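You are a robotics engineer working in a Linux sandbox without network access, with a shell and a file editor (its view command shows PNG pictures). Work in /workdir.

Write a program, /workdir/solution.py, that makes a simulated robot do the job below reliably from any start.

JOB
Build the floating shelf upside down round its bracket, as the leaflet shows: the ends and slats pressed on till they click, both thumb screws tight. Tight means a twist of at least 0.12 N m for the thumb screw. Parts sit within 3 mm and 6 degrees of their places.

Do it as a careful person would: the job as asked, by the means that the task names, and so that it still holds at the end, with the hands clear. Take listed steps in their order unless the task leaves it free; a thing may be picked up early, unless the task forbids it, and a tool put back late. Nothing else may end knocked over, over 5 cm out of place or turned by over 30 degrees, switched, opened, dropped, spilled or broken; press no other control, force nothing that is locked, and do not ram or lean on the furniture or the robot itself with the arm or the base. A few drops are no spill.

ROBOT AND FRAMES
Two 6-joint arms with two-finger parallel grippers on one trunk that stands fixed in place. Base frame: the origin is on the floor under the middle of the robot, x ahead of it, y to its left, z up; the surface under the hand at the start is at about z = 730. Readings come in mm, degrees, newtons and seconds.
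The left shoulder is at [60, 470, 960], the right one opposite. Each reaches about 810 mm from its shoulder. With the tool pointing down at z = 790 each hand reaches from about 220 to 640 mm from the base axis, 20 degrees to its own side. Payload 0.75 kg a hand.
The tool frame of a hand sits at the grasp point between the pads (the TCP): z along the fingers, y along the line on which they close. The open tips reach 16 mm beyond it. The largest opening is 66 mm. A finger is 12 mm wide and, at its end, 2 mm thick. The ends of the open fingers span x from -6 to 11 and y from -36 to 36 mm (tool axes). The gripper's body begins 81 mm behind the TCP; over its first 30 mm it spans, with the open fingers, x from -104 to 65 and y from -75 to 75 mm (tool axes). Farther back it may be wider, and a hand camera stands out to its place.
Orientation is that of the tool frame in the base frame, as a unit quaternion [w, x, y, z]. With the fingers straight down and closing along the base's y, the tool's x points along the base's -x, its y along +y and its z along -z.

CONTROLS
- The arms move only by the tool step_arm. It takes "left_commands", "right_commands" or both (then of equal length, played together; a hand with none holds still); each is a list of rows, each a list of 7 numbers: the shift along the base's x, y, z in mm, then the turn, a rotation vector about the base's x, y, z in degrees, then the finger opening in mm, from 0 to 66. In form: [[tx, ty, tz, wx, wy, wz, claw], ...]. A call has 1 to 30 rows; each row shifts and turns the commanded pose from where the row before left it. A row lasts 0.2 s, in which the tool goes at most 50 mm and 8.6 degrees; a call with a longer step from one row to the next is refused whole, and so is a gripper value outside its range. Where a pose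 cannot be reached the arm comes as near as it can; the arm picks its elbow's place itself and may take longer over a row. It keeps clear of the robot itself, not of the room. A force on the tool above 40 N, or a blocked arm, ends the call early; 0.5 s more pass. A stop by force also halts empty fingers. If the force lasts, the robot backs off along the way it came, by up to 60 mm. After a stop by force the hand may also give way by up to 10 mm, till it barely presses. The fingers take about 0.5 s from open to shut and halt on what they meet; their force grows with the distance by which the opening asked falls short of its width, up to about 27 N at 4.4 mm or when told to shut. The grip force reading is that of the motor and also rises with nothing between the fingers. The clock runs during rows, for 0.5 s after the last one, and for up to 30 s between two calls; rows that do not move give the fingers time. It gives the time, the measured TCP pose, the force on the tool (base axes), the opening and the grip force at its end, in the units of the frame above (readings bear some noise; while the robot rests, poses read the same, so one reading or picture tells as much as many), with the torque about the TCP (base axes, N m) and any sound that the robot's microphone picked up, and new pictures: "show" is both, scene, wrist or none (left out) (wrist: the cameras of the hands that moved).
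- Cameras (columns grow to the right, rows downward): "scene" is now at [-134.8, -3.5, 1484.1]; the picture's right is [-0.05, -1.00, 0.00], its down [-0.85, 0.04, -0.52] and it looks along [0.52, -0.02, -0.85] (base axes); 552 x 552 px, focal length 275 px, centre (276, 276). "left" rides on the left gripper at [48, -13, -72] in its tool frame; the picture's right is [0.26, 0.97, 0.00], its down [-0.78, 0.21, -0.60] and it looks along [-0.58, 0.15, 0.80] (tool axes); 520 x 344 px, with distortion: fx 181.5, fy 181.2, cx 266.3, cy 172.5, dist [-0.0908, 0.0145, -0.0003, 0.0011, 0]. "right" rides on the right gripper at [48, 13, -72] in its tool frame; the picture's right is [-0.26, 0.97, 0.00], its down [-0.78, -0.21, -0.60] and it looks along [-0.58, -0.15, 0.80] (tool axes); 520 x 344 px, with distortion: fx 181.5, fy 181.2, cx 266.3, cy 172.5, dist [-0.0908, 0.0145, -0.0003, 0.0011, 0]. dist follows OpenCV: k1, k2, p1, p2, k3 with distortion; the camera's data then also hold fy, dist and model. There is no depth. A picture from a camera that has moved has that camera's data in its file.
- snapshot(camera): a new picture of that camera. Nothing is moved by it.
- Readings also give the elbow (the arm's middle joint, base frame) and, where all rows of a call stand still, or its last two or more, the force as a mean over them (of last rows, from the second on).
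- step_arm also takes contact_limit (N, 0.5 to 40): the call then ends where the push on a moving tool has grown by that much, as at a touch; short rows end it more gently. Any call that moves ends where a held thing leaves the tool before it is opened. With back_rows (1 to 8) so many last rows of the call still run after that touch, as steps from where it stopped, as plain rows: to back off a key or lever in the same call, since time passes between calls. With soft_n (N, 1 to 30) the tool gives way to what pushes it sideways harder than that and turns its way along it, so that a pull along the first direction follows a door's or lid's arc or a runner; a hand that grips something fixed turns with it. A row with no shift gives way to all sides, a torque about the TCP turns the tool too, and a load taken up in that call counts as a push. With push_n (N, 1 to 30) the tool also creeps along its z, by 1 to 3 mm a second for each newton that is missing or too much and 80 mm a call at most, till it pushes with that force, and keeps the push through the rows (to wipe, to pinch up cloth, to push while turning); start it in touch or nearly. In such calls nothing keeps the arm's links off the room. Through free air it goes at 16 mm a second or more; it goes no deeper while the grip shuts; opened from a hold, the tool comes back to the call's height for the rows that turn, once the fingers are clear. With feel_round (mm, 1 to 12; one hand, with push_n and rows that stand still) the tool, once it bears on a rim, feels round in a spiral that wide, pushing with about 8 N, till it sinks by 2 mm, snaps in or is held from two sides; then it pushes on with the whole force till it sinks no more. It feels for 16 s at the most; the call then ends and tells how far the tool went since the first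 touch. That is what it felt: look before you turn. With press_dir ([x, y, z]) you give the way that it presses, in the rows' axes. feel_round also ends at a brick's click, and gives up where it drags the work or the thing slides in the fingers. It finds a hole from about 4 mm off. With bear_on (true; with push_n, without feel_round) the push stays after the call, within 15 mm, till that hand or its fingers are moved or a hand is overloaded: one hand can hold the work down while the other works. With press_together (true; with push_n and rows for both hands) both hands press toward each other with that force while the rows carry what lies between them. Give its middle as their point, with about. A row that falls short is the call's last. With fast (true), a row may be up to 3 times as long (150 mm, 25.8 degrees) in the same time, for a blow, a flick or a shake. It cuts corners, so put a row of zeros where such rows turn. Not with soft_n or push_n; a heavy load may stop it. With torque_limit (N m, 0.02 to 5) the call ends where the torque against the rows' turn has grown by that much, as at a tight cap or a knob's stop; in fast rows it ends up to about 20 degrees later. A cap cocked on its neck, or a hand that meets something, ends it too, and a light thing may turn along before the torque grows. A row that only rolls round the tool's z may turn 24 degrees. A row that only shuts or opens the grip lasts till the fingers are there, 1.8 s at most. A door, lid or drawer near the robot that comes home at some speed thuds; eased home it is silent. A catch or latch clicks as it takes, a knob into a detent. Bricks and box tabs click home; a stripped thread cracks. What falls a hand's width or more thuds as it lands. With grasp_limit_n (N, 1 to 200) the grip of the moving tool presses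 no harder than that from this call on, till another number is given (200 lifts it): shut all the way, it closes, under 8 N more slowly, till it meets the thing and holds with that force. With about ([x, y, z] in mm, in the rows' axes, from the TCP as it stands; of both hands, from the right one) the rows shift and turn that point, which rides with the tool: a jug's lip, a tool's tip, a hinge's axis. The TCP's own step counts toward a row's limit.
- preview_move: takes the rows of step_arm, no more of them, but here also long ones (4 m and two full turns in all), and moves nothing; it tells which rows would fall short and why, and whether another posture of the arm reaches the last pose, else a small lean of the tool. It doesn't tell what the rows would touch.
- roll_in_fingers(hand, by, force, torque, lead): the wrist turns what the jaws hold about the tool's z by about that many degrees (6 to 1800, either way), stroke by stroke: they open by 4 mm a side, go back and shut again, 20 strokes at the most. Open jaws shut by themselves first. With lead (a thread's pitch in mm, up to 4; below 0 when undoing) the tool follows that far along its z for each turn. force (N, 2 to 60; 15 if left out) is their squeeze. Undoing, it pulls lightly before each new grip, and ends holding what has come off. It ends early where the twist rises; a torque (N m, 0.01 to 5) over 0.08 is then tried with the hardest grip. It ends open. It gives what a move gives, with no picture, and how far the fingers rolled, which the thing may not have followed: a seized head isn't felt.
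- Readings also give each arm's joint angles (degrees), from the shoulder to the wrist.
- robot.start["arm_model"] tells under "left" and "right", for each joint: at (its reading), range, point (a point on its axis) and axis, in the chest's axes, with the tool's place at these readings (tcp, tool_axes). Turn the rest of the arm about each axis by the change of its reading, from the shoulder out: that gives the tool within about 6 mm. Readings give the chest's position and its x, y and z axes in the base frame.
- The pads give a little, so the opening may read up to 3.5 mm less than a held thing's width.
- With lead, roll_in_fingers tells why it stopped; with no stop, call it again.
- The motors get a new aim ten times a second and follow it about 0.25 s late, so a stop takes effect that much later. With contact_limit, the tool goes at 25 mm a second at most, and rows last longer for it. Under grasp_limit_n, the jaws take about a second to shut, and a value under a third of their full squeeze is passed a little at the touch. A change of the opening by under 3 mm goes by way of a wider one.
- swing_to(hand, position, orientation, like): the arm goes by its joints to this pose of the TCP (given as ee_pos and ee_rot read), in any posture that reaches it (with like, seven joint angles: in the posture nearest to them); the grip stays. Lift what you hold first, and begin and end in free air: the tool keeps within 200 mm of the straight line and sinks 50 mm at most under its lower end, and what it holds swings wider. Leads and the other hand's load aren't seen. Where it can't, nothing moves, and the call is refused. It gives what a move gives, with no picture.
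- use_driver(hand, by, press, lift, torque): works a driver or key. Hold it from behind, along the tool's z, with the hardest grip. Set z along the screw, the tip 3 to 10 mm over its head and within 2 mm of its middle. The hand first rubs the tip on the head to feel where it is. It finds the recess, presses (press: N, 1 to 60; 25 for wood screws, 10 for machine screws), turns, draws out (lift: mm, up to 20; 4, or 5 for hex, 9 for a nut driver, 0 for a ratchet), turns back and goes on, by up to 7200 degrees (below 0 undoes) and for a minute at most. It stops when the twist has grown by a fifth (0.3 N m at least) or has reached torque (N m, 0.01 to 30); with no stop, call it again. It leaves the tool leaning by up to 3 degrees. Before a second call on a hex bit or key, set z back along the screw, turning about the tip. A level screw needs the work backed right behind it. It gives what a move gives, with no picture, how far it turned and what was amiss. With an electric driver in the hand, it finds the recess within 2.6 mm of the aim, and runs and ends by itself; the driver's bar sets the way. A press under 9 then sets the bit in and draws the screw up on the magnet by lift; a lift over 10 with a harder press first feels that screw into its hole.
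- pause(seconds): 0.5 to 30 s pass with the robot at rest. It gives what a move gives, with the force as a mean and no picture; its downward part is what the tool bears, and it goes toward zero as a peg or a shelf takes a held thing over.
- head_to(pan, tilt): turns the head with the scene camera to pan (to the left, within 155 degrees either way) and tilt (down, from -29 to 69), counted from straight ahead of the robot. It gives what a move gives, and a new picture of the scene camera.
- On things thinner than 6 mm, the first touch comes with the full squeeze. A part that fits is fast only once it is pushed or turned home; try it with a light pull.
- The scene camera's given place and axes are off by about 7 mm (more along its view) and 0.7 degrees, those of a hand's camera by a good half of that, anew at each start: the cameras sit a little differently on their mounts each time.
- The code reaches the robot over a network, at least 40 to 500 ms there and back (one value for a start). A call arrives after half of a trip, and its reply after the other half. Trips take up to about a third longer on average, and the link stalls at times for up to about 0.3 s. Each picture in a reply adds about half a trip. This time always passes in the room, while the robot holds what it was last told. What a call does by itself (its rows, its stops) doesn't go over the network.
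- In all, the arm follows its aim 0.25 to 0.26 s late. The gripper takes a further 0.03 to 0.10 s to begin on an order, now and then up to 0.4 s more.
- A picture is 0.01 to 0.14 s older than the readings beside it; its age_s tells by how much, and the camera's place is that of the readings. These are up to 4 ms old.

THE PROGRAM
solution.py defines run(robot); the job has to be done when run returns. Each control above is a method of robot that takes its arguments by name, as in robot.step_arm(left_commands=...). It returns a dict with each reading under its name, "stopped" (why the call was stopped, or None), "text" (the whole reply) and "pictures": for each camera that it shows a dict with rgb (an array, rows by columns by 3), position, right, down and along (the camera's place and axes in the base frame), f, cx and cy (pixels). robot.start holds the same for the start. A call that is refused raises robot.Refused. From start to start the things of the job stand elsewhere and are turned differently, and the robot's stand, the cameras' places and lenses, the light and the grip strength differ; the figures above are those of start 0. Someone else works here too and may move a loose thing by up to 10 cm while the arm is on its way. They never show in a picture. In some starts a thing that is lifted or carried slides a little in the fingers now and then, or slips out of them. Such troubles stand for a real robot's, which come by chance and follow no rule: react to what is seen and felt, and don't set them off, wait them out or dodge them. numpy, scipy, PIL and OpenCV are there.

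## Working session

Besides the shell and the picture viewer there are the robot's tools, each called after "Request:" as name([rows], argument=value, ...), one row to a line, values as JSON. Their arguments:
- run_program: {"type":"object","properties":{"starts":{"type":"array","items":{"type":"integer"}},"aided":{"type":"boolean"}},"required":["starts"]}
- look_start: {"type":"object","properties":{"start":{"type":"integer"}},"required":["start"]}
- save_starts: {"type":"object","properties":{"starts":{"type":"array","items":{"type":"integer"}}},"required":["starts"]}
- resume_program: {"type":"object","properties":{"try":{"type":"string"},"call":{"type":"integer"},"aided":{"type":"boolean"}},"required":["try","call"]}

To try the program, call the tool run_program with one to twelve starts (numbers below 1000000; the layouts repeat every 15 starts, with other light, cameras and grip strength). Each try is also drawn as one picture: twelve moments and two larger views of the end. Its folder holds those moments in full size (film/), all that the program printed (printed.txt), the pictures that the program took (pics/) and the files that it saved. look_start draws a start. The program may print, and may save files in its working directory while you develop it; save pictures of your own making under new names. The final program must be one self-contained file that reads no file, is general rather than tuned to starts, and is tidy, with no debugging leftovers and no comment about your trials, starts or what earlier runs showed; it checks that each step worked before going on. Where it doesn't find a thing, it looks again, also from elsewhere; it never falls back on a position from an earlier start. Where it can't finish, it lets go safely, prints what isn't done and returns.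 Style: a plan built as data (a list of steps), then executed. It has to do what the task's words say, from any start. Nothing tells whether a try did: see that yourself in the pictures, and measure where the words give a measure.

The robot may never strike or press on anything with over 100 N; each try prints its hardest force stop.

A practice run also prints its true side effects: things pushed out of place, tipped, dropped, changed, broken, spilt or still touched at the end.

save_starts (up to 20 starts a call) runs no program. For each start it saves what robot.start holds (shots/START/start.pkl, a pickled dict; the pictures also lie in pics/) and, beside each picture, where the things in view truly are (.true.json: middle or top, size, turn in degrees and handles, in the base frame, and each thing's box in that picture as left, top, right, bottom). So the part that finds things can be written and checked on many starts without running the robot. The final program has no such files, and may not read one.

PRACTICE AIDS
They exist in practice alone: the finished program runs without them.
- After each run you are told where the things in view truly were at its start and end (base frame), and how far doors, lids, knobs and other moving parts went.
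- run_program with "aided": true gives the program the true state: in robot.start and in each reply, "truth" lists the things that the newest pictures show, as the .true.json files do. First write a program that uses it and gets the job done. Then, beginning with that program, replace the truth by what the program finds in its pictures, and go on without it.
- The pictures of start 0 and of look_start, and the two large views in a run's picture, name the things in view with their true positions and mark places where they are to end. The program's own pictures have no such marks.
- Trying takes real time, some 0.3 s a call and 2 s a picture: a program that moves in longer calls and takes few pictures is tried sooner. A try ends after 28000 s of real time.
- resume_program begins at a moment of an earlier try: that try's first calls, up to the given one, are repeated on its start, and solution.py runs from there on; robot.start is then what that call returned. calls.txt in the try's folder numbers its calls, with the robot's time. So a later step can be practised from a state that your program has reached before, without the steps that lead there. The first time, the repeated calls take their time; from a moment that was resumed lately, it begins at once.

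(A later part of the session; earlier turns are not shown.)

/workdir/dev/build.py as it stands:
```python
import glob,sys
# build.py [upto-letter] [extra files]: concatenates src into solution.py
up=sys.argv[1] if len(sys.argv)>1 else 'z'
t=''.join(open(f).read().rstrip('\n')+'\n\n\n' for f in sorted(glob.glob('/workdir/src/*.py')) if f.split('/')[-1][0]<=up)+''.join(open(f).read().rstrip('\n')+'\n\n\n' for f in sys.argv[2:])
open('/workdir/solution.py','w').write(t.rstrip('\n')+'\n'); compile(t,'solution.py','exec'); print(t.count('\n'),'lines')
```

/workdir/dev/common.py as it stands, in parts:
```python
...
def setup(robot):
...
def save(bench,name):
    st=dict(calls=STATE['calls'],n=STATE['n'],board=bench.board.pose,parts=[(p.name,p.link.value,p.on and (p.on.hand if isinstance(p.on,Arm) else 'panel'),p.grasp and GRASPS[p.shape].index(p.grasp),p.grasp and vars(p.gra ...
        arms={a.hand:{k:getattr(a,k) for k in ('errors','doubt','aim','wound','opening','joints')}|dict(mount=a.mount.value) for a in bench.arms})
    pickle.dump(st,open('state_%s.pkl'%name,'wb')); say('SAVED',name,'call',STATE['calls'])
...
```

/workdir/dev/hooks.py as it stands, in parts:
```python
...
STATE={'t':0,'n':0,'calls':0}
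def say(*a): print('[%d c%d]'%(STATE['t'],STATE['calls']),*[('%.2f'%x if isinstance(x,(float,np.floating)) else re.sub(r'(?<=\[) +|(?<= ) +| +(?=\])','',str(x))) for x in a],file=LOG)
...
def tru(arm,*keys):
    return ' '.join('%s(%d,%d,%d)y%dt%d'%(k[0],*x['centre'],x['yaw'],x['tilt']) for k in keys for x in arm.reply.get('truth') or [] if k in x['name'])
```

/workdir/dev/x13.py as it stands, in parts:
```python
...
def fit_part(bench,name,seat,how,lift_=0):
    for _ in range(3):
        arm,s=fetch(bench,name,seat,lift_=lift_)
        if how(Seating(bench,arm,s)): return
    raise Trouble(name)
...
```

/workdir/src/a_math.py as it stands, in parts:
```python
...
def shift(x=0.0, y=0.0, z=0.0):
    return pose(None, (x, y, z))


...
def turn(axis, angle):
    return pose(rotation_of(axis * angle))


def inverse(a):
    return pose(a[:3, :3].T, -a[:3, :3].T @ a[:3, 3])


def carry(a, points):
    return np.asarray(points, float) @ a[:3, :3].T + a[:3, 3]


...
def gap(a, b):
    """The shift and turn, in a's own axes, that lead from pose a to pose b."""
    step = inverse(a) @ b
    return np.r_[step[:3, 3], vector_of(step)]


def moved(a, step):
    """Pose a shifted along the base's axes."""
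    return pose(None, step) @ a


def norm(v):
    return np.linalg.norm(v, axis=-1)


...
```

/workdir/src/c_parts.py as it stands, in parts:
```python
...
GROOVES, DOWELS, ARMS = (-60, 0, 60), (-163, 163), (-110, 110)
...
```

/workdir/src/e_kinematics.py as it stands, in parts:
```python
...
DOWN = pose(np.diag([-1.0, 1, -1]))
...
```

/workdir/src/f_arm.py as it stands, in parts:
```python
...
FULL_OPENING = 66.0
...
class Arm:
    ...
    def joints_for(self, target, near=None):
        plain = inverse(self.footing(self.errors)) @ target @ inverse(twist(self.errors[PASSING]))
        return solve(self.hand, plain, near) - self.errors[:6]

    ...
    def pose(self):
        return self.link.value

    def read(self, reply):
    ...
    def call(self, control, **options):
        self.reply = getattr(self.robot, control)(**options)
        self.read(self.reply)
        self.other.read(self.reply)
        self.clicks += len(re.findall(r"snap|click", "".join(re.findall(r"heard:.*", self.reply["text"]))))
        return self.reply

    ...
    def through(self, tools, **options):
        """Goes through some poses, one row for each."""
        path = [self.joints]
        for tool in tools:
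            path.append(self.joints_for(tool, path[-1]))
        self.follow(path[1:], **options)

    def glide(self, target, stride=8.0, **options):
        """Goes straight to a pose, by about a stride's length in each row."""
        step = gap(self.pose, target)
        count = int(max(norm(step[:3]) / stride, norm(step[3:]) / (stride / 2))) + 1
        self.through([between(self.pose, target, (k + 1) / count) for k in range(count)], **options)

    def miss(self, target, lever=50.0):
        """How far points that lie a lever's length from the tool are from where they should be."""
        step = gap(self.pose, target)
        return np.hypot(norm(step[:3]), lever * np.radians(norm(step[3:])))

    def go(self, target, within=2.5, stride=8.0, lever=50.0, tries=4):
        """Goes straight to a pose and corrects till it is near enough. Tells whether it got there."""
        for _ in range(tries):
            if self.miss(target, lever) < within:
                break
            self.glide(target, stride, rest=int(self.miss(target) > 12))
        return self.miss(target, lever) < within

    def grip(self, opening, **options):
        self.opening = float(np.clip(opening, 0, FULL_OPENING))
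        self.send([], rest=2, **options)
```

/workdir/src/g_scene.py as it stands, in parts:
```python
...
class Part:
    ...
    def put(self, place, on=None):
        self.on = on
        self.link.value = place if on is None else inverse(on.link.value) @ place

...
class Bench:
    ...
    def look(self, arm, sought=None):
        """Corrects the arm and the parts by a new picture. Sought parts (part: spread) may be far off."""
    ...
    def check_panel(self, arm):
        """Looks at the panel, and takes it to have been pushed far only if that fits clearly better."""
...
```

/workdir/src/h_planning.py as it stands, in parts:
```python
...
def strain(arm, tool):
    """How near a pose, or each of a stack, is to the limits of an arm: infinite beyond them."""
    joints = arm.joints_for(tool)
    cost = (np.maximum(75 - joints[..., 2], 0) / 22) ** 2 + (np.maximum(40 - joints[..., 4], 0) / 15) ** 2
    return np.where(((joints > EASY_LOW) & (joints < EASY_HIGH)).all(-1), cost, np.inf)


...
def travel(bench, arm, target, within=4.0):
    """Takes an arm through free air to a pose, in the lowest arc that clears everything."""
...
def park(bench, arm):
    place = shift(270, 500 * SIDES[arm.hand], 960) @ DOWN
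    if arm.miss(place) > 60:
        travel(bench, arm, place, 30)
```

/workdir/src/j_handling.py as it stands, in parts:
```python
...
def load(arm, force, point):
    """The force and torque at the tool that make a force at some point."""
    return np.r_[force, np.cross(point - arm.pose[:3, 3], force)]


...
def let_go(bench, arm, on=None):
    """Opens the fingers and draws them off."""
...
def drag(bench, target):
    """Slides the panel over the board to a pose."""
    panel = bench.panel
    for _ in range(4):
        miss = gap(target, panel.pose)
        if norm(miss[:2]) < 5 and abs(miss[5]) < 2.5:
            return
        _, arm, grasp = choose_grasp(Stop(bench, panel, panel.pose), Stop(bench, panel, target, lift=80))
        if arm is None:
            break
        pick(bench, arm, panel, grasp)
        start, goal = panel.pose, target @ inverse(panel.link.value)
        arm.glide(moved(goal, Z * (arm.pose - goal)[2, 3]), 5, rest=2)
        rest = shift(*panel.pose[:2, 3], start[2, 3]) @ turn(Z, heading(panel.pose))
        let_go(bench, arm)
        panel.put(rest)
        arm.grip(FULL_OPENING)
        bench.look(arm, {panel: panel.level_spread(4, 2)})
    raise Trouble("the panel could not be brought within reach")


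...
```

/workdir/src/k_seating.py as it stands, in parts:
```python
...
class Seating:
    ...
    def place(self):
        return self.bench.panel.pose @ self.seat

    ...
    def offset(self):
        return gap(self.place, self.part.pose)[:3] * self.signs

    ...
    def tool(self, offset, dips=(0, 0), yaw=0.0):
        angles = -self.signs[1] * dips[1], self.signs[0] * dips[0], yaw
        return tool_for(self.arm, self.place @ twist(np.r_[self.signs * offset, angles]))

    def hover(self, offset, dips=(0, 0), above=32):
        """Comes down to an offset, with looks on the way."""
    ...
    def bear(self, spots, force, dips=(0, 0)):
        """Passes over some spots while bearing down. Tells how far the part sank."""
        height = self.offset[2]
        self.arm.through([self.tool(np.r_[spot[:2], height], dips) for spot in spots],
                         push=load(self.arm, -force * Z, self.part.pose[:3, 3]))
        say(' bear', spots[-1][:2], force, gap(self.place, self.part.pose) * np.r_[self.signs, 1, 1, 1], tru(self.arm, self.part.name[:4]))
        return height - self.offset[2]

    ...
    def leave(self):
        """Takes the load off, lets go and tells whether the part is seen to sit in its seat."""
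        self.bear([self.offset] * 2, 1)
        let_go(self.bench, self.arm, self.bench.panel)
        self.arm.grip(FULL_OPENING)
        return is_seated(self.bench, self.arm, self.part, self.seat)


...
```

```bash
cd /workdir && sed -n '/SAVED ends/,$p' runs/024_start12/dev.txt | cut -c1-210 | sed 's/np.float64//g'; echo; sed -n '/look 13/,$p' runs/024_start1/dev.txt | cut -c1-170 | head -24
```

```text
[527 c310] SAVED ends call 310
[527 c310] PICK bracket 2.06 right [-48. -25.18 26.24 -122.05 -122.05 -10.68]
[531 c312]  look 84 r 0.2s [0.6 -0.5 0.1 -0.1 0. -0.] bracket:0.82/138[0. -0.4 0. 0. 0. 0.3] E[-1.7 -0. 0.5] t0.0/0
[535 c314]  look 85 r 0.1s [-0.2 -0.6 0.1 -0.1 -0.2 0.] 
[537 c316]  look 86 r 0.1s [-0.1 -0.1 0.4 -0.1 -0.1 0.] 
[545 c322]  look 87 r 0.2s [0.2 -0.4 0.3 -0.1 -0.1 0.] bracket:0.88/123[-0.2 -0.3 -0.7 0.1 0.8 -0.3] E[-2.3 0.5 0.] t0.9/1
[547 c324]  look 88 r 0.3s [0. -0. -0.4 -0.1 0.2 -0.] panel:0.64/197[0.5 0. 0. 0. 0. -0.1] E[-1.9 0.2 0.1] t0.0/0 bracket:0.83/123[-0. -0.1 -0.1 -0.1 0.2 -0.] E[-1.4 -0.1 0.5] t2.7/2
[547 c325]  look 89 r 0.3s [-0.1 0. -0.1 -0.1 0.1 -0.] panel:0.66/200[0. 0.9 0. 0. 0. 0.1] E[-1.9 -0.1 0.1] t0.0/0 bracket:0.83/121[-0. -0.1 -0.1 -0.1 0.1 -0.] E[-2.4 -0.4 0.6] t2.7/2
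[547 c325] above [-66. -1.66 25.58] [-65.94 -1.66 25.09] pitch 2.7 b(422,-34,792)y-92t2 s(493,-34,765)y-92t0 p(497,-34,763)y-92t0 [-6.9, -7.0, -0.8]
[550 c327]  look 90 r 0.3s [0. 0. -0. -0.1 0. -0.] panel:0.66/161[0.3 -0.1 0. 0. 0. -0.1] E[-1.6 -0.2 0.1] t0.0/0 bracket:0.90/121[0. 0. -0. 0. 0.1 0.1] E[-1.4 -0.2 0.7] t2.8/2
[550 c328]  look 91 r 0.3s [0.1 0.1 0. -0. 0. 0.] panel:0.66/162[-0.1 1. 0. 0. 0. -0.1] E[-1.7 -0.2 0.1] t0.0/0 bracket:0.92/121[-0. -0.1 0. 0. 0. -0.] E[-2.3 -0.3 0.8] t2.7/2
[552 c330]  look 92 r 0.2s [-0.1 0.1 0.6 0.1 0. 0.] bracket:0.85/118[-0. -0.1 -0. 0. 0.1 -0.1] E[-1.9 -0.6 0.] t2.7/2
[552 c330] near [-56.36 -0.53 0.19] [-56.85 -0.53 1.27] pitch 2.7 b(432,-33,768)y-92t2 s(493,-34,765)y-92t0 p(497,-34,763)y-92t0 [-6.9, -7.5, 0.2]
[554 c331]  feel -52.0 2.5 [-52.28 2.16 2.17] [-51.69 2.16 3.74] pitch 2.2 b(436,-30,770)y-92t2 s(493,-34,765)y-92t0 p(497,-34,763)y-92t0 [0.3, 0.6, -1.9]
[556 c332]  feel -51.0 1.7 [-51.09 1.42 1.9] [-51.47 1.41 3.17] pitch 2.3 b(437,-31,769)y-92t2 s(493,-34,765)y-92t0 p(497,-34,763)y-92t0 [1.5, 2.6, -0.7]
[557 c333]  feel -50.0 0.9 [-50.64 1.97 1.84] [-51.09 1.97 3.11] pitch 2.4 b(438,-31,769)y-92t2 s(493,-34,765)y-92t0 p(497,-34,763)y-92t0 [-2.1, -1.3, -0.2]
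[558 c334]  feel -49.0 0.1 [-49.89 2.04 0.93] [-49.72 2.03 2.18] pitch 2.4 b(438,-30,769)y-92t2 s(493,-34,765)y-92t0 p(497,-34,763)y-92t0 [-6.8, -5.8, -1.2]
[559 c335]  feel -49.0 -0.7 [-48.57 3.29 1.79] [-48.62 3.28 3.38] pitch 2.2 b(440,-29,769)y-92t2 s(494,-33,766)y-92t1 p(497,-33,763)y-92t0 [-2.2, -1.0, -1.9]
[561 c336]  feel -49.0 -1.5 [-48.25 2.19 0.39] [-48.37 2.19 1.36] pitch 2.4 b(440,-31,767)y-92t2 s(494,-33,765)y-92t0 p(497,-33,763)y-92t0 [-1.2, -1.7, -0.1]
[562 c337]  feel -49.0 -2.3 [-47.11 2.29 -0.2] [-47.48 2.29 1.39] pitch 2.2 b(441,-30,767)y-92t2 s(494,-33,765)y-92t0 p(497,-33,763)y-92t0 [1.2, 2.1, -1.1]
[563 c338] in? [-43.5 0.13 -1.32] [-43.6 0.13 0.02] pitch 2.3 b(445,-32,766)y-92t2 s(494,-33,765)y-92t0 p(497,-33,763)y-92t0 [-7.5, -7.4, 0.0]
[563 c339]  look 93 r 0.3s [-0. -0.1 -0.1 -0. 0. 0.1] panel:0.72/168[0.7 1. 0. 0. 0. -0.] E[-1.1 -0.3 0.1] t0.0/0 bracket:0.86/107[0.1 0.1 0.1 0. -0.1 0.] E[-1.8 -0.4 0.6] t2.2/2
[563 c339] panel moved [0.66 1.03 0. 0. 0. -0.01] [-44.16 -0.97 -1.04] [-44.23 -0.98 0.51]
[566 c340] slide [-31.94 1.1 -1.75] [-30.98 1.09 -0.23] pitch 2.4 b(458,-31,766)y-92t2 s(494,-33,765)y-92t0 p(497,-33,763)y-92t0 [-8.1, -7.4, -0.4]
[566 c341]  look 94 r 0.3s [-0.1 -0.2 -0. -0.1 -0. 0.] panel:0.62/182[0. 0.1 0. 0. 0. -0.2] E[-1.1 -0.2 0.1] t0.0/0 bracket:0.67/104[-0.1 0.1 -0. 0. 0.1 0.1] E[-2.2 0.5 0.1] t2.4/2
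[566 c342]  look 95 r 0.5s [-0.1 -0. 0. -0. 0. -0.] panel:0.63/185[0.1 2.5 0. 0. 0. -0.] E[-1. -0.4 0.1] t0.0/0 bracket:0.66/104[0. -0. 0. 0. 0. -0.] E[-2.2 0.3 0.1] t2.4/2
[569 c343] slide [-18.84 0.55 -1.51] [-19.99 0.54 -0.64] pitch 2.7 b(470,-32,766)y-92t2 s(494,-33,765)y-92t0 p(497,-33,763)y-92t0 [-7.8, -7.7, 0.0]
[569 c344]  look 96 r 0.3s [-0.1 -0.3 0.2 -0. -0. -0.1] panel:0.71/205[-0.3 0.2 0. 0. 0. 0.2] E[-1.3 -0.1 0.1] t0.0/0 bracket:0.82/119[0.1 -0.1 0.3 -0. -0.3 0.] E[-2.1 -0. 0.4] t2.4/2
[572 c345] slide [-9.4 1.06 -1.8] [-9.47 1.06 -1.05] pitch 2.4 b(480,-32,765)y-92t2 s(494,-33,765)y-92t0 p(497,-33,763)y-92t0 [-9.2, -9.4, 0.9]
[572 c346]  look 97 r 0.3s [0. -0.2 0.1 -0.1 -0.1 -0.] panel:0.68/180[-0.4 0.3 0. 0. 0. 0.] E[-1.6 0.2 0.1] t0.0/0 bracket:0.82/122[0.1 -0.1 0.1 -0. -0.1 -0.1] E[-2.3 0.5 0.7] t2.2/2
[574 c347] slide [-2.93 0.56 -1.46] [-3.33 0.56 -2.45] pitch 2.7 b(486,-32,765)y-92t2 s(494,-33,765)y-92t0 p(497,-33,763)y-92t0 [-8.9, -9.2, 1.4]
[574 c348]  look 98 r 0.3s [0. -0. -0.1 -0.1 0.1 -0.] panel:0.67/156[0.2 -0.2 0. 0. 0. -0.1] E[-1.4 -0. 0.1] t0.0/0 bracket:0.92/124[-0. 0.1 0.1 0.1 -0. 0.1] E[-2.2 0.1 0.6] t2.6/2
[576 c349] slide [0.57 0.17 -1.59] [-0.19 0.17 -1.9] pitch 2.6 b(489,-33,765)y-92t2 s(494,-33,765)y-92t0 p(497,-33,763)y-92t0 [-9.1, -7.8, 2.0]
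[576 c350]  look 99 r 0.3s [-0. -0.2 -0.1 -0. 0. 0.] panel:0.65/159[0.2 -0. 0. 0. 0. 0.1] E[-1.2 -0.1 0.1] t0.0/0 bracket:0.93/112[-0. 0. -0.1 0.1 0.2 0.] E[-1.9 0.2 0.5] t2.7/2
[578 c351]  bear [0.12 0.04] 2 [1.74 -0.22 0.21 -0.04 0.06 0.1] b(491,-33,765)y-92t0
[578 c351] down [1.95 -0.12 0.23] [1.56 -0.12 0.08] pitch 0.1 b(491,-33,765)y-92t0 s(494,-33,765)y-92t0 p(497,-33,763)y-92t0 [6.1, 5.6, 9.7]
[583 c355]  look 100 r 0.4s [-0.1 -0.3 0.1 -0.2 -0. 0.] panel:0.62/140[0.2 0.1 0. 0. 0. 0.1] E[-1. -0. 0.1] t0.0/0
[583 c356]  look 101 r 0.2s [-0.1 -0.1 -0.1 -0.1 0. -0.] bracket:0.89/243[-0.4 0. -2. 0.1 3.8 -0.] E[-3.2 0.1 -1.1] t3.8/0
[583 c356] FINAL bracket [-0.45 0.04 -2.04 0.11 3.81 -0.05] high 1.57 ((0.8893724348663476), 243)
[583 c356] done [0. -0. 0.] [-0. 0. 0.] pitch 0.0 b(491,-33,764)y-92t0 s(494,-33,765)y-92t0 p(497,-33,763)y-92t0 [3.2, 3.7, -2.8]
[589 c357] SAVED bracket call 357

[71 c49]  look 13 l 0.2s [0. 0. 0.3 0.1 -0. 0.] rib:0.80/126[-0. -0.1 0. -0.1 0.1 0.] E[-0.2 0.3 -0.1] t0.2/1
[80 c56]  look 14 l 0.2s [-0. -0.1 -0.4 -0. 0.1 -0.1] rib:0.77/127[-0.3 0.4 0. 0. 0. 0.3] E[-0.4 -0.6 0.5] t0.0/0
[86 c58]  look 15 l 0.4s [0.2 -0.9 -0.1 -0. 0. 0.2] panel:0.83/379[-0.7 -1.1 0. 0. 0. 0.2] E[-2. -1.4 0.] t0.0/0
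[90 c60]  look 16 l 0.2s [0.3 0.3 -0.9 -0.1 0. 0.3] 
[93 c62]  look 17 l 0.2s [0. -0.5 0.2 0.1 0.1 0.1] 
[107 c71]  look 18 l 0.3s [-0.2 0.1 -0.5 0.1 -0. 0.] panel:0.77/248[1.2 -0.6 0. 0. 0. 0.7] E[-2.1 -0.8 -0.2] t0.0/0
[111 c73]  look 19 l 0.3s [-0.7 0. 0.2 -0.1 -0.2 -0.1] panel:0.84/350[0.9 0.2 0. 0. 0. 0.3] E[-1.2 -0.7 -0.2] t0.0/0
[115 c75]  look 20 l 0.2s [-0.1 -0.1 -0.6 0. 0. 0.] 
[118 c77]  look 21 l 0.2s [0.1 0.1 -0.1 0.1 0. 0.1] 
[129 c86]  look 22 l 0.3s [0. 0.3 -0.2 -0. 0. 0.1] panel:0.83/378[-0.1 0.1 0. 0. 0. 0.3] E[-1.1 -0.8 -0.1] t0.0/0
[133 c88]  look 23 l 1.0s [-0.8 -0.1 0.2 -0. -0.1 -0.2] panel:0.83/346[1.2 0.5 0. 0. 0. 0.3] E[0.1 -0.3 -0.1] t0.0/0
[137 c90]  look 24 l 0.3s [-0. -0. -0.5 0.1 0. 0.] 
[140 c92]  look 25 l 0.2s [0. 0. -0.3 0. -0. 0.1] 
[151 c101]  look 26 l 1.3s [0. 0.1 -0.4 -0. -0. 0.] panel:0.78/429[1. -0.1 0. 0. 0. 0.8] E[-1. -0.8 0.3] t0.0/0
[156 c103]  look 27 l 0.2s [-0.4 0.1 0.3 0.1 -0.2 -0.2] panel:0.86/419[0.6 0.5 0. 0. 0. 0.2] E[-0.4 -0.3 0.3] t0.0/0
[160 c105]  look 28 l 0.2s [-0.2 0. -0.6 0.1 0. 0.1] 
[162 c107]  look 29 l 0.1s [0.1 0.2 0. 0.1 0.1 0.] 
[173 c116]  look 30 l 1.9s [0.1 0.2 -0.2 -0. 0. 0.] panel:0.74/512[-0.1 0. 0. 0. 0. 0.3] E[-1.5 -0.5 0.4] t0.0/0
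[173 c116] Traceback (most recent call last):
 File "solution.py", line 1445, in run
 bench=first_stage(robot)
 File "solution.py", line 1414, in first_stage
 drag(bench,target); say('dragged',gap(target,panel.pose)); save(bench,'drag')
 ~~~~^^^^^^^^^^^^^^
```

```bash
cd /workdir
python - <<'EOF'
p='/workdir/src/j_handling.py'; t=open(p).read()
t=t.replace("if norm(miss[:2]) < 5 and abs(miss[5]) < 2.5:","if norm(miss[:2]) < 9 and abs(miss[5]) < 4:")
t=t.replace('''        arm.glide(moved(goal, Z * (arm.pose - goal)[2, 3]), 5, rest=2)
''','''        goal[2, 3] = arm.pose[2, 3]
        arm.glide(goal, 5, rest=2)
        arm.glide(moved(goal, (goal - arm.pose)[:3, 3] * (0.7, 0.7, 0)), 2, rest=2)
''')
open(p,'w').write(t)
EOF
cat > dev/x15.py <<'EOF'
def press(bench,point,forces=(5,9,14)):
    tools=np.array([shift(*point)@turn(Z,a)@turn(Y,p)@DOWN@shift(-3.5,0,-16.3) for a in range(0,360,15) for p in (0,10,-10,20,-20)])
    costs=np.array([strain(arm,tools)+(1+tools[:,2,2])*30 for arm in bench.arms]); side,k=np.unravel_index(costs.argmin(),costs.shape); arm=bench.arms[side]; tool=tools[k]
    park(bench,arm.other); arm.opening=FULL_OPENING; travel(bench,arm,moved(tool,40*Z),8); before=bench.panel.pose; bench.check_panel(arm); tool=bench.panel.pose@inverse(before)@tool
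    arm.grip(0); arm.glide(moved(tool,3*Z),4); clicks=arm.clicks
    for f in forces:
        at=moved(tool,Z*(arm.pose-tool)[2,3]); arm.through([at]*3,push=load(arm,-f*Z,tool[:3,3]-16*Z)); say('press',f,(arm.pose-tool)[:3,3],tru(arm,'slat'),arm.reply[arm.hand+'_force'])
        if arm.clicks>clicks: break
    arm.through([arm.pose]*2); arm.glide(moved(arm.pose,45*Z),6); arm.grip(FULL_OPENING); bench.check_panel(arm)
    return arm.clicks>clicks
def seat_slat(job):
    arm,bench,part=job.arm,job.bench,job.part; dips=(0,-3.5); key='plain' if part.name=='slat' else 'drilled'
    job.hover(np.array([0,-.5,8.]),dips,40)
    def st(): say('   ',tru(arm,key,'panel'))
    job.bear([(0,0)]*3,2.5,dips); st()
    for r in (.8,1.4,2.0,1.0):
        job.bear([(r*np.cos(a),r*np.sin(a)) for a in np.arange(1,9)*np.pi/4],3,dips); st()
        if job.clicked: break
    bench.look(arm); job.leave(); st()
    for y in (150,-150):
        say('CLICK',press(bench,carry(bench.panel.pose,(job.seat[0,3],y,48))))
    part.put(job.place,bench.panel); return True
def seat_screw(job):
    arm,bench,part=job.arm,job.bench,job.part
    job.hover(np.array([0,0,6.])-1*job.out,(0,0),40)
    job.bear([-job.out]*3,2)
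    for r in (.7,1.2,1.7,2.2,2.7,1.5):
        if job.offset[2]<-2: break
        job.bear([(r*np.cos(a),r*np.sin(a)) for a in np.arange(1,9)*np.pi/4],2.5)
    job.bear([job.offset]*3,4); job.bear([job.offset]*3,4); bench.look(arm); job.bear([job.offset]*2,1)
    z=job.offset[2]; let_go(bench,arm,bench.panel); part.put(job.place@shift(0,0,z),bench.panel); arm.grip(66); bench.look(arm,{part:(1,1,2,3,3,0)}); say('stands',gap(job.place,part.pose),tru(arm,'screw'))
    z=job.offset[2]; part.put(job.place@shift(0,0,z),bench.panel)
    tools=np.array([part.pose@shift(0,0,37.8)@turn(Z,a)@DOWN for a in range(0,360,15)])
    costs=np.array([strain(a,tools)+abs(a.joints_for(tools)[:,5])/100 for a in bench.arms]); costs[np.isnan(costs)]=np.inf; side,k=np.unravel_index(costs.argmin(),costs.shape); arm=bench.arms[side]
    rel_=inverse(part.pose)@tools[k]; park(bench,arm.other); travel(bench,arm,moved(part.pose@rel_,40*Z),8); bench.check_panel(arm); arm.opening=36
    arm.glide(moved(part.pose@rel_,15*Z),5); bench.look(arm); arm.go(part.pose@rel_,1.2,4,tries=6); say('at',gap(part.pose@rel_,arm.pose)); save(bench,'turn%d'%STATE['n'])
    for n in range(5):
        r=arm.call('roll_in_fingers',hand=arm.hand,by=720,force=15,torque=0.2,lead=1.0); arm.aim=arm.joints; arm.opening=arm.width
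        say('rolled',gap(part.pose,arm.pose)[:3],arm.width,arm.joints); bench.look(arm); say(tru(arm,'screw','panel'),[ (x['centre'],x['yaw']) for x in STATE['truth'] if 'screw' in x['name']])
    arm.grip(40); arm.glide(moved(arm.pose,45*Z),6); return True
def short_stage(robot):
    bench=setup(robot); panel=bench.panel
    target=bench.board.pose@shift(16,{50:-25,-50:20,-100:35,-150:-35}.get(round(bench.board.pose[1,3]),0),0)
    drag(bench,target); say('dragged',gap(target,panel.pose))
    for y in DOWELS: fit_part(bench,'end',shift(-4,y,10),seat_end)
    save(bench,'ends'); return bench
def run(robot):
  try:
    bench=short_stage(robot)
    for name,x in (('slat',24),('drilled',-32)): fit_part(bench,name,shift(x,0,42)@turn(Z,90),seat_slat,7)
    save(bench,'slats')
    for y in ARMS[::-1]: fit_part(bench,'screw',shift(-32,y,48),seat_screw)
  except Exception: say(traceback.format_exc())
EOF
python dev/build.py k dev/hooks.py dev/common.py dev/x13.py dev/x15.py; python - <<'EOF'
import json
for s in range(15):
    T=json.load(open(f'/workdir/shots/{s}/pics/000_scene.true.json'))['things']
    print(s,' '.join('%s(%d,%d%s)'%(x['name'].split()[-1][:3],*x['centre'][:2],'' if not x['tilt'] else ' t%d'%x['tilt']) for x in T if any(k in x['name'] for k in ('rib','screw','end p','spar','board'))))
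EOF
```

```text
1479 lines
0 rib(412,195) rib(304,247) rib(352,295) spa(425,165) pie(459,255) pie(465,295) scr(436,348) scr(418,-34) boa(425,-50)
1 rib(415,118) rib(324,368) rib(305,402) spa(425,265) pie(318,329) pie(465,395) scr(414,232) scr(513,439) boa(425,50)
2 rib(370,270) rib(374,318) rib(378,366) spa(443,221) pie(515,285) pie(555,358) scr(484,104) scr(619,295) boa(475,0)
3 rib(370,270) rib(466,103) rib(409,355) spa(451,219) pie(515,285) pie(555,369) scr(450,179) scr(659,239 t42) boa(475,0)
4 rib(436,264) rib(374,318) rib(378,366) spa(278,230 t90) pie(485,130) pie(515,345) scr(520,225) scr(656,243) boa(475,0)
5 rib(474,41) rib(280,69 t90) rib(391,353) spa(475,215) pie(515,285) pie(515,345) scr(465,405 t42) scr(656,198) boa(475,0)
6 rib(370,170) rib(305,268) rib(378,266) spa(475,115) pie(567,298) pie(494,187) scr(479,294) scr(545,241) boa(475,-100)
7 rib(381,175) rib(371,240) rib(404,278) spa(475,115) pie(547,161) pie(515,245) scr(655,235 t42) scr(645,294) boa(475,-100)
8 rib(464,191) rib(374,168) rib(348,247) spa(475,65) pie(494,110) pie(530,214) scr(451,-75) scr(639,179 t6) boa(475,-150)
9 rib(311,85) rib(324,218) rib(555,297) spa(425,115) pie(415,-144) pie(474,195) scr(609,181) scr(604,126) boa(425,-100)
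10 rib(370,270) rib(349,185) rib(378,366) spa(475,215) pie(490,253) pie(515,345) scr(696,369 t180) scr(329,146) boa(475,0)
11 rib(320,170) rib(324,218) rib(482,293) spa(425,115) pie(465,185) pie(465,245) scr(649,252 t180) scr(569,195) boa(425,-100)
12 rib(370,220) rib(374,268) rib(378,316) spa(475,165) pie(515,235) pie(515,295) scr(500,348) scr(576,342) boa(475,-50)
13 rib(304,120) rib(322,218) rib(378,266) spa(460,56) pie(525,287) pie(547,207) scr(605,148) scr(638,299) boa(475,-100)
14 rib(326,262) rib(231,277 t90) rib(339,318) spa(425,165) pie(433,19) pie(453,330) scr(554,210 t11) scr(399,115) boa(425,-50)
```

Request:
run_program(starts=[12,6], aided=true)

```text
start 12: the program ran to its end; ended at 711 s after 343 calls; force stops 0; side effects: none; picture: runs/025_start12/film.png
truly, at the start (base frame, mm): notched rib middle [370.0, 220.0, 757.0], turned -87.0 degrees; notched rib middle [374.0, 268.0, 757.0], turned -90.0 degrees; notched rib middle [378.0, 316.0, 757.0], turned -93.0 degrees; long spar middle [475.0, 165.0, 755.0], turned 0.0 degrees; wall bracket middle [373.0, -50.0, 754.0], turned -90.0 degrees; shelf end piece middle [515.0, 235.0, 758.0], turned -92.0 degrees; shelf end piece middle [515.0, 295.0, 758.0], turned -88.0 degrees; plain slat middle [475.0, -388.0, 754.0], turned 0.0 degrees; drilled slat middle [475.0, -298.0, 754.0], turned 0.0 degrees; thumb screw middle [500.0, 348.0, 754.0], turned 158.0 degrees; thumb screw middle [576.0, 342.0, 754.0], turned -126.0 degrees; floating shelf parts board middle [475.0, -50.0, 746.0], turned -90.0 degrees; shelf top panel middle [574.0, -50.0, 763.0], turned -90.0 degrees
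truly, at the end (base frame, mm): notched rib middle [370.0, 220.0, 757.0], turned -87.0 degrees; notched rib middle [374.0, 268.0, 757.0], turned -90.0 degrees; notched rib middle [378.0, 316.0, 757.0], turned -93.0 degrees; long spar middle [475.0, 165.0, 755.0], turned 0.0 degrees; wall bracket middle [373.0, -50.0, 754.0], turned -90.0 degrees; shelf end piece middle [491.0, -185.0, 768.0], turned 92.0 degrees; shelf end piece middle [483.0, 141.0, 768.0], turned -89.0 degrees; plain slat middle [515.0, -22.0, 784.0], turned -88.0 degrees; drilled slat middle [459.0, -23.0, 784.0], turned -88.0 degrees; thumb screw middle [456.0, 87.0, 787.0], turned -129.0 degrees; thumb screw middle [348.0, 25.0, 751.0], turned 91.0 degrees; floating shelf parts board middle [475.0, -50.0, 746.0], turned -90.0 degrees; shelf top panel middle [491.0, -22.0, 763.0], turned -88.0 degrees; floating shelf leaflet middle [796.0, 38.0, 863.0], turned -97.0 degrees

start 6: the program ran to its end; ended at 175 s after 109 calls; force stops 0; side effects: none; picture: runs/025_start6/film.png
truly, at the start (base frame, mm): notched rib middle [370.0, 170.0, 757.0], turned -87.0 degrees; notched rib middle [305.0, 268.0, 757.0], turned -7.0 degrees; notched rib middle [378.0, 266.0, 757.0], turned -93.0 degrees; long spar middle [475.0, 115.0, 755.0], turned 0.0 degrees; wall bracket middle [373.0, -100.0, 754.0], turned -90.0 degrees; shelf end piece middle [567.0, 298.0, 758.0], turned -89.0 degrees; shelf end piece middle [494.0, 187.0, 758.0], turned 80.0 degrees; plain slat middle [475.0, -438.0, 754.0], turned 0.0 degrees; drilled slat middle [475.0, -348.0, 754.0], turned 0.0 degrees; thumb screw middle [479.0, 294.0, 754.0], turned -11.0 degrees; thumb screw middle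 [545.0, 241.0, 754.0], turned 87.0 degrees; floating shelf parts board middle [475.0, -100.0, 746.0], turned -90.0 degrees; shelf top panel middle [574.0, -100.0, 763.0], turned -90.0 degrees
truly, at the end (base frame, mm): notched rib middle [370.0, 170.0, 757.0], turned -87.0 degrees; notched rib middle [305.0, 268.0, 757.0], turned -7.0 degrees; notched rib middle [378.0, 266.0, 757.0], turned -93.0 degrees; long spar middle [475.0, 115.0, 755.0], turned 0.0 degrees; wall bracket middle [373.0, -100.0, 754.0], turned -90.0 degrees; shelf end piece middle [567.0, 298.0, 758.0], turned -89.0 degrees; shelf end piece middle [485.0, -224.0, 768.0], turned -90.0 degrees; plain slat middle [475.0, -438.0, 754.0], turned 0.0 degrees; drilled slat middle [475.0, -348.0, 754.0], turned 0.0 degrees; thumb screw middle [479.0, 294.0, 754.0], turned -11.0 degrees; floating shelf parts board middle [475.0, -100.0, 746.0], turned -90.0 degrees; shelf top panel middle [490.0, -61.0, 763.0], turned -90.0 degrees; floating shelf leaflet middle [821.0, -157.0, 863.0], turned -102.0 degrees; round foot middle [570.0, -595.0, 739.0], turned -90.0 degrees; tapered stem middle [660.0, -595.0, 741.0], turned -90.0 degrees
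```

```bash
cd /workdir; sed -n '/SAVED ends/,$p' runs/025_start12/dev.txt | grep -v "  look" | cut -c1-250 | sed 's/np.float64//g'
```

```text
[223 c139] SAVED ends call 139
[223 c139] PICK slat 3.72 right [6.42 0. 16.93 -0. -162. -0.]
[257 c159] hover [0. -0.5 8.] [-1.8 -0.61 6.]
[258 c160]  bear (0, 0) 2.50 [-0.82 -0.64 4.43 3.46 0.04 -0.] s(513,-31,789)y-91t3 s(475,-298,754)y0t0
[258 c160]   p(513,-31,789)y-91t3 p(491,-29,763)y-91t0
[261 c161]  bear ((0.8), (-1.9594348786357652e-16)) 3 [-0.37 -0.46 4.23 3.38 -0.04 0.01] s(513,-31,788)y-91t3 s(475,-298,754)y0t0
[261 c161]   p(513,-31,788)y-91t3 p(491,-29,763)y-91t0
[263 c162]  bear ((1.4), (-3.429011037612589e-16)) 3 [0.05 -0.44 4.32 3.36 -0.21 -0.16] s(513,-30,788)y-91t3 s(475,-298,754)y0t0
[263 c162]   p(513,-30,788)y-91t3 p(491,-29,763)y-91t0
[265 c163]  bear ((2.0), (-4.898587196589413e-16)) 3 [1.13 -0.17 4.24 3.28 0.03 -0.14] s(514,-29,788)y-91t3 s(475,-298,754)y0t0
[265 c163]   p(514,-29,788)y-91t3 p(491,-29,763)y-91t0
[267 c164]  bear ((1.0), (-2.4492935982947064e-16)) 3 [0.86 -0.31 4.17 3.42 0.37 -0.25] s(514,-29,788)y-91t3 s(475,-298,754)y0t0
[267 c164]   p(514,-29,788)y-91t3 p(491,-29,763)y-91t0
[269 c166]  bear [0.31 -0.81] 1 [0.9 -0.71 6.17 0.04 0.03 -0.24] s(514,-29,790)y-91t1 s(475,-298,754)y0t0
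[274 c172] FINAL slat [-0.02 -0.29 4.93 0.02 -0.18 -0.11] high 5.49 ((0.6746091896446682), 165)
[274 c172]   p(519,-29,787)y-91t1 p(497,-29,763)y-90t0
[291 c179] press 5 [-1.92 1.36 1.58] s(519,-29,787)y-91t1 s(475,-298,754)y0t0 [-8.8, 5.6, 4.0]
[292 c180] press 9 [-0.73 0.85 1.25] s(519,-29,787)y-91t1 s(475,-298,754)y0t0 [-3.0, 1.1, 12.3]
[293 c181]  >> step_arm None heard: snap
[293 c181] press 14 [-0.33 0.75 0.84] s(521,-29,785)y-90t0 s(475,-298,754)y0t0 [-1.1, 1.6, 16.6]
[298 c185] CLICK True
[316 c192] press 5 [-3.25 0.42 0.51] s(521,-29,784)y-91t0 s(475,-298,754)y0t0 [-5.2, -4.0, 3.7]
[317 c193] press 9 [-2.95 0.52 0.21] s(521,-29,784)y-90t0 s(475,-298,754)y0t0 [-8.9, -5.0, 14.6]
[319 c194] press 14 [-2.74 0.7 -0.23] s(521,-29,784)y-90t0 s(475,-298,754)y0t0 [-0.7, 0.1, 23.8]
[323 c198] CLICK False
[323 c198] PICK drilled 2.10 right [6.42 0. 16.93 -0. -162. -0.]
[353 c217] hover [0. -0.5 8.] [-0.33 -1.57 5.98]
[354 c218]  bear (0, 0) 2.50 [-0.15 -0.3 4.37 3.64 0.23 0.08] d(465,-29,788)y-90t4
[354 c218]   d(465,-29,788)y-90t4 p(497,-29,763)y-90t0
[356 c219]  bear ((0.8), (-1.9594348786357652e-16)) 3 [0.27 0.34 4.06 3.7 0.31 -0.09] d(465,-28,788)y-90t4
[356 c219]   d(465,-28,788)y-90t4 p(497,-29,763)y-90t0
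[358 c220]  bear ((1.4), (-3.429011037612589e-16)) 3 [0.73 0.9 4.41 3.77 0.04 -0.19] d(466,-28,788)y-90t4
[358 c220]   d(466,-28,788)y-90t4 p(497,-29,763)y-90t0
[361 c221]  bear ((2.0), (-4.898587196589413e-16)) 3 [0.79 1.07 4.32 4.02 0.46 -0.14] d(466,-28,788)y-90t4
[361 c221]   d(466,-28,788)y-90t4 p(497,-29,763)y-90t0
[363 c222]  bear ((1.0), (-2.4492935982947064e-16)) 3 [0.53 0.56 4.44 3.69 0.3 -0.09] d(465,-28,788)y-90t4
[363 c222]   d(465,-28,788)y-90t4 p(497,-29,763)y-90t0
[364 c224]  bear [-0.9 0.12] 1 [-0.65 0.72 6.55 0.64 0.54 -0.05] d(466,-28,789)y-90t1
[370 c229] FINAL drilled [-0.26 0.22 1.75 -0.01 0.14 -0.16] high 2.16 ((0.8075348864824586), 176)
[370 c229]   d(465,-28,785)y-90t0 p(497,-29,763)y-90t0
[386 c236] press 5 [0.05 1.25 0.45] s(521,-29,784)y-90t0 s(465,-28,785)y-90t0 [-3.5, 3.2, 6.1]
[388 c237]  >> step_arm None heard: snap
[388 c237] press 9 [0.45 0.95 0.15] s(521,-29,784)y-90t0 s(465,-28,784)y-90t0 [-9.4, 8.1, 13.8]
[392 c241] CLICK True
[408 c248] press 5 [1.3 -1.77 0.71] s(521,-29,784)y-90t0 s(465,-28,784)y-90t0 [0.2, -0.7, 12.2]
[410 c249] press 9 [1.41 -1.78 0.48] s(521,-29,784)y-90t0 s(465,-28,784)y-90t0 [-3.5, -2.5, 17.4]
[411 c250] press 14 [1.52 -1.7 0.47] s(521,-29,784)y-90t0 s(465,-28,784)y-90t0 [5.4, 3.2, 23.8]
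[416 c254] CLICK False
[416 c254] SAVED slats call 254
[416 c254] PICK screw 0.67 left [-1.5 0.87 37.35 44.08 164.5 -3.86]
[450 c274] hover [-0.72 -0.7 6.] [-1.07 -1.46 5.27]
[451 c275]  bear [-0.72 -0.7] 2 [-1.61 -1.68 1.88 0.22 0.07 0.09] s(464,83,805)y-2t3 s(576,342,754)y-126t0
[453 c276]  bear ((0.7), (-1.7145055188062944e-16)) 2.50 [-0.91 -1.76 -1.7 0.58 0.08 0.12] s(465,83,801)y-2t3 s(576,342,754)y-126t0
[455 c277]  bear ((1.2), (-2.9391523179536476e-16)) 2.50 [-1.49 -2.01 -6.8 0.65 0.32 0.14] s(464,83,796)y-2t3 s(576,342,754)y-126t0
[457 c278]  bear [-1.49 -2.01] 4 [-4.03 -3.93 -14.7 0.56 0.34 -0.14] s(462,85,788)y-2t0 s(576,342,754)y-126t0
[458 c279]  bear [-4.03 -3.93] 4 [-3.7 -3.65 -14.85 -0.15 -0.41 -0.1] s(462,85,788)y-2t0 s(576,342,754)y-126t0
[459 c281]  bear [-1.67 -2.94] 1 [-1.67 -2.97 -13.7 0.42 -0.29 -0.35] s(462,85,789)y-2t0 s(576,342,754)y-126t0
[464 c285] stands [0.64 0.44 -12.75 -0.59 -4.16 -0.] s(462,85,789)y-2t0 s(576,342,754)y-126t0
[473 c291] at [0.24 -0.53 0.79 0.01 0.09 0.14]
[473 c291] SAVED turn76 call 291
[499 c292]  >> roll_in_fingers the arm has no room for the strokes fingers rolled: 153.0 | strokes: 5 | stopped: the arm has no room for the strokes
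[499 c292] rolled [-2.35 0.11 34.] 21.40 [-44.55 50.53 58.41 0.78 70.01 174.96]
[499 c293] s(461,85,788)y-153t0 s(576,342,754)y-126t0 p(494,-25,763)y-90t0 [([461.0, 85.0, 788.0], -153.0), ([576.0, 342.0, 754.0], -126.0)]
[531 c294]  >> roll_in_fingers the arm has no room for the strokes fingers rolled: 3.0 | strokes: 3 | stopped: the arm has no room for the strokes
[531 c294] rolled [-3.84 1.91 31.88] 21.40 [-44.75 50.09 59.71 1.28 69.23 175.19]
[531 c295] s(461,85,788)y-154t0 s(576,342,754)y-126t0 p(494,-25,763)y-89t0 [([461.0, 85.0, 788.0], -154.0), ([576.0, 342.0, 754.0], -126.0)]
[571 c296]  >> roll_in_fingers the arm has no room for the strokes fingers rolled: 86.0 | strokes: 4 | stopped: the arm has no room for the strokes
[571 c296] rolled [-4.51 0.34 32.62] 21.40 [-44.69 50.04 59.64 0.55 69.36 131.11]
[571 c297] s(456,86,788)y123t0 s(576,342,754)y-126t0 p(491,-23,763)y-88t0 [([456.0, 86.0, 788.0], 123.0), ([576.0, 342.0, 754.0], -126.0)]
[595 c298]  >> roll_in_fingers the arm has no room for the strokes fingers rolled: 16.0 | strokes: 3 | stopped: the arm has no room for the strokes
[595 c298] rolled [-4.28 -1.27 34.32] 21.40 [-44.65 50.08 59.22 0.31 69.92 151.8]
[595 c299] s(455,86,788)y108t0 s(576,342,754)y-126t0 p(491,-23,763)y-88t0 [([455.0, 86.0, 788.0], 107.0), ([576.0, 342.0, 754.0], -126.0)]
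[639 c300]  >> roll_in_fingers the arm has no room for the strokes fingers rolled: 238.0 | strokes: 5 | stopped: the arm has no room for the strokes
[639 c300] rolled [-3.49 -1.56 35.7] 21.50 [-44.76 50.24 58.68 0.75 70.64 175.39]
[639 c301] s(456,87,787)y-129t0 s(576,342,754)y-126t0 p(491,-22,763)y-89t0 [([456.0, 87.0, 787.0], -129.0), ([576.0, 342.0, 754.0], -126.0)]
[642 c303] VIA screw 4.05 left [363. 14. 739.] 0.00 1.58
[685 c329] PICK screw 0.70 right [-1.5 -0.87 37.35 -44.08 164.5 3.86]
[711 c343] Traceback (most recent call last):
 File "solution.py", line 1476, in run
 for y in ARMS[::-1]: fit_part(bench,'screw',shift(-32,y,48),seat_screw)
 ~~~~~~~~^^^^^^^^^^^^^^^^^^^^^^^^^^^^^^^^^^^^^^^^^^
 File "solution.py", line 1405, in fit_part
 arm,s=fetch(bench,name,seat,lift_=lift_)
 ~~~~~^^^^^^^^^^^^^^^^^^^^^^^^^^^^^
 File "solution.py", line 1400, in fetch
 say('PICK',name,cost,arm.hand,gap(np.eye(4),grasp.pose)); pick(bench,arm,part,grasp); lift(bench,arm); return arm,s
 ~~~~^^^^^^^^^^^^^^^^^^^^^^
 File "solution.py", line 1089, in pick
 raise Trouble(f"the fingers missed the {part.name}")
<run_path>.Trouble: the fingers missed the screw
```

```bash
cd /workdir && tail -32 runs/025_start6/dev.txt | cut -c1-170 | sed 's/np.float64//g' | grep -v "^ [~^ ]*$"; sed -n '/VIA screw/,$p' runs/025_start12/dev.txt | cut -c1-170 | head -22; grep -n "look" runs/025_start12/dev.txt | sed -n '43,52p' | cut -c1-200
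```

```text
[142 c87]  look 22 r 0.1s [-0. 0.3 -0. -0.1 -0. 0.] end:0.74/164[0.1 0.1 0.1 0.2 -0.2 0.] E[-1.1 0.5 -0.] t0.2/0
[150 c90]  look 23 r 0.2s [-0.2 0.1 -0.3 -0.1 -0.1 0.] panel:0.80/409[0. -0.6 0. 0. 0. -0.2] E[-1.6 -0.4 -0.1] t0.0/0 end:0.81/166[0.1 -0. -0.1 0.3 -0.2 -0.2] E[-1.4 -0.6
[153 c92]  look 24 r 0.2s [0. -0.1 0. -0. -0.1 -0.] end:0.78/164[0. 0. -0. 0. -0.1 -0.1] E[-1. 0.3 -0.1] t2.5/3
[154 c94]  look 25 r 0.2s [-0.1 0.1 0. -0. 0. 0.] end:0.77/165[0. -0. 0. 0.1 -0.1 0.] E[-1.2 -0. -0.7] t2.0/3
[156 c95] hover [-2.43 -1.39 10.21] [-2.52 -1.82 10.41]
[157 c96]  bear [-1.91 -1.09] 3 [-1.07 -1.43 9.45 -1.91 0.74 0.02] e(567,298,758)y-89t0 e(485,-225,777)y-89t3
[159 c97]  bear [-1.22 -0.69] 3.00 [-0.66 -1. 8.76 -1.68 0.97 0.48] e(567,298,758)y-89t0 e(485,-225,776)y-89t3
[160 c98]  bear [-0.52 -0.3] 3.00 [-0.13 -0.37 8.2 -2.02 0.85 0.25] e(567,298,758)y-89t0 e(486,-224,776)y-89t3
[162 c99]  bear [0.17 0.1] 3.00 [0.03 0.25 6.47 -1.68 1.2 -0.09] e(567,298,758)y-89t0 e(486,-223,774)y-90t3
[164 c100]  bear [0.87 0.5] 3.00 [0.61 0.24 4.55 -2.03 1.19 0.03] e(567,298,758)y-89t0 e(486,-224,772)y-90t3
[166 c101]  bear [1.56 0.89] 4.50 [-0.76 0.51 0.52 -1.12 1.31 0.] e(567,298,758)y-89t0 e(485,-224,769)y-90t2
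[167 c102]  >> step_arm None heard: snap
[167 c102]  bear [2.26 1.29] 4.50 [-0.35 0.16 -0.83 -0.77 0.97 -0.01] e(567,298,758)y-89t0 e(485,-224,768)y-90t0
[169 c103]  bear [-0.35 0.16] 8 [-0.09 0.26 -0.67 -0.06 0.18 -0.03] e(567,298,758)y-89t0 e(485,-224,768)y-90t0
[170 c104]  bear [-0.09 0.26] 1 [-0.03 0.41 -0.72 0.06 0.06 -0.03] e(567,298,758)y-89t0 e(485,-224,768)y-90t0
[174 c108]  look 26 r 0.2s [-0.8 -0.1 -0.2 0.1 -0. 0.] panel:0.72/540[-0.4 0.2 0. 0. 0. -0.2] E[-2.2 -0.2 -0.1] t0.0/0
[174 c109]  look 27 r 0.1s [-0.2 -0.1 -0.1 0. 0. 0.] end:0.87/119[-0.1 0.4 -0.3 0. 0.2 -0.] E[-1.7 -0.1 -1.1] t0.2/0
[174 c109] FINAL end [-0.1 0.45 -0.33 0.04 0.18 -0.02] high -0.16 ((0.8655629440069953), 119)
[174 c109] Traceback (most recent call last):
 File "solution.py", line 1473, in run
 bench=short_stage(robot)
 File "solution.py", line 1469, in short_stage
 for y in DOWELS: fit_part(bench,'end',shift(-4,y,10),seat_end)
 File "solution.py", line 1405, in fit_part
 arm,s=fetch(bench,name,seat,lift_=lift_)
 File "solution.py", line 1401, in fetch
 t=time.process_time(); cost,arm,grasp,place,part=min([(*best_spot(bench,p,keep_out,goals),p) for p in parts],key=lambda o:o[0]); say('VIA',name,cost,arm and arm.hand,pla
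TypeError: 'NoneType' object is not subscriptable

[642 c303] VIA screw 4.05 left [363. 14. 739.] 0.00 1.58
[647 c305]  look 82 l 0.2s [0.5 -0.2 -0.6 0. 0.1 -0.2] screw:0.72/28[1.5 0.7 0. 0. 0. 0.8] E[0.1 -0. 0.5] t0.0/0
[654 c307]  look 83 l 0.1s [-0.3 0.2 -0.2 0.1 -0. -0.2] 
[656 c309]  look 84 l 0.1s [0.5 0. -0.1 0.1 0.1 -0.] 
[664 c316]  look 85 l 0.1s [-0.2 -0. -0.5 0.1 -0. -0.1] screw:0.71/38[0.1 0.1 -0.1 0. 0.5 -0.1] E[-0.2 0.6 0.1] t0.5/1
[673 c319]  look 86 l 0.2s [0.3 -0.1 -0.3 -0.2 0.1 -0.] screw:0.62/38[-0.3 0.1 0.1 0.1 0.4 0.] E[-2.4 0.7 -1.2] t3.6/4
[676 c321]  look 87 l 0.2s [-0.3 0.1 0.5 0. -0.1 -0.] screw:0.80/39[-1.2 0.5 0.1 1.7 2.8 0.1] E[-2.6 0.5 -1.1] t3.8/2
[678 c323]  look 88 l 0.1s [-0. 0.1 -0.4 -0.1 -0. -0.1] screw:0.77/39[-0.1 0. -0.1 0.1 0.1 0.] E[-2.6 0.4 -1.] t0.6/4
[685 c329]  look 89 l 0.1s [-0.4 -0.3 0. -0.1 -0. -0.] screw:0.21/35[-0.3 -3.6 0. 0. 0. -0.2] E[14.2 -13.3 3.5] t0.0/96
[685 c329] PICK screw 0.70 right [-1.5 -0.87 37.35 -44.08 164.5 3.86]
[696 c332]  look 90 r 0.2s [0.5 -0.2 0.4 -0.1 -0.2 0.2] screw:0.20/31[2.6 -0.2 0. 0. 0. 0.3] E[16.8 -13.5 3.5] t0.0/96
[698 c334]  look 91 r 0.2s [-0.2 -0.1 -0. 0.1 -0.1 0.2] 
[701 c336]  look 92 r 0.2s [-0.3 -0.2 -0. -0.1 -0.1 0.1] 
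[711 c343] Traceback (most recent call last):
 File "solution.py", line 1476, in run
 for y in ARMS[::-1]: fit_part(bench,'screw',shift(-32,y,48),seat_screw)
 ~~~~~~~~^^^^^^^^^^^^^^^^^^^^^^^^^^^^^^^^^^^^^^^^^^
 File "solution.py", line 1405, in fit_part
 arm,s=fetch(bench,name,seat,lift_=lift_)
 ~~~~~^^^^^^^^^^^^^^^^^^^^^^^^^^^^^
 File "solution.py", line 1400, in fetch
 say('PICK',name,cost,arm.hand,gap(np.eye(4),grasp.pose)); pick(bench,arm,part,grasp); lift(bench,arm); return arm,s
67:[256 c158]  look 43 r 0.1s [0. 0. -0.2 0. 0. -0.1] slat:0.88/173[-0. -0. 0.1 -0. 0. 0.1] E[-2. 1. -0.3] t3.1/3
79:[267 c165]  look 44 r 0.2s [-0.1 -0.1 -0.2 -0. -0. -0.1] slat:0.73/173[0.1 0. 0.2 -0.1 -0.1 -0.3] E[-1.7 0.7 0.4] t3.4/3
81:[274 c170]  look 45 r 0.2s [-0.1 -0.3 0.5 0.1 -0.1 -0.] panel:0.64/286[3.8 0.3 0. 0. 0. -0.4] E[-3.9 0.8 -0.2] t0.0/0
82:[274 c171]  look 46 r 0.2s [0.1 -0. 0.1 -0. -0. -0.] panel:0.78/289[-0.1 -0.1 0. 0. 0. 0.] E[-2.2 1.1 -0.2] t0.0/0
83:[274 c172]  look 47 r 0.1s [0.1 0.1 -0.1 -0. -0. -0.] slat:0.67/165[-0. -0.3 4.9 0. -0.2 -0.1] E[-0.5 1.1 1.7] t0.2/1
86:[285 c176]  look 48 l 0.3s [0.4 0.5 -0.2 0.1 -0.1 0.1] panel:0.68/264[0.3 -0.7 0. 0. 0. -0.3] E[-2. 0.4 -0.2] t0.0/0
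91:[298 c185]  look 49 l 0.2s [-0.1 0.3 0.2 -0.1 0. -0.] panel:0.77/229[-0.3 -0.1 0. 0. 0. -0.1] E[-2.3 0.2 -0.2] t0.0/0
93:[310 c189]  look 50 r 0.2s [0.2 -0.8 0.2 -0.1 -0. -0.1] panel:0.79/243[0.6 1.2 0. 0. 0. 0.2] E[-1.7 1.4 -0.2] t0.0/0
97:[323 c198]  look 51 r 0.2s [-0. -0.5 0.1 -0.2 0. -0.1] panel:0.76/253[0.1 0.7 0. 0. 0. 0.2] E[-1.6 2.2 -0.2] t0.0/0
100:[328 c200]  look 52 r 0.1s [0.5 0.2 -0.2 -0.2 -0.1 0.] drilled:0.70/105[2. -0.9 0. 0. 0. -0.1] E[1.8 0.4 0.] t0.0/0
```

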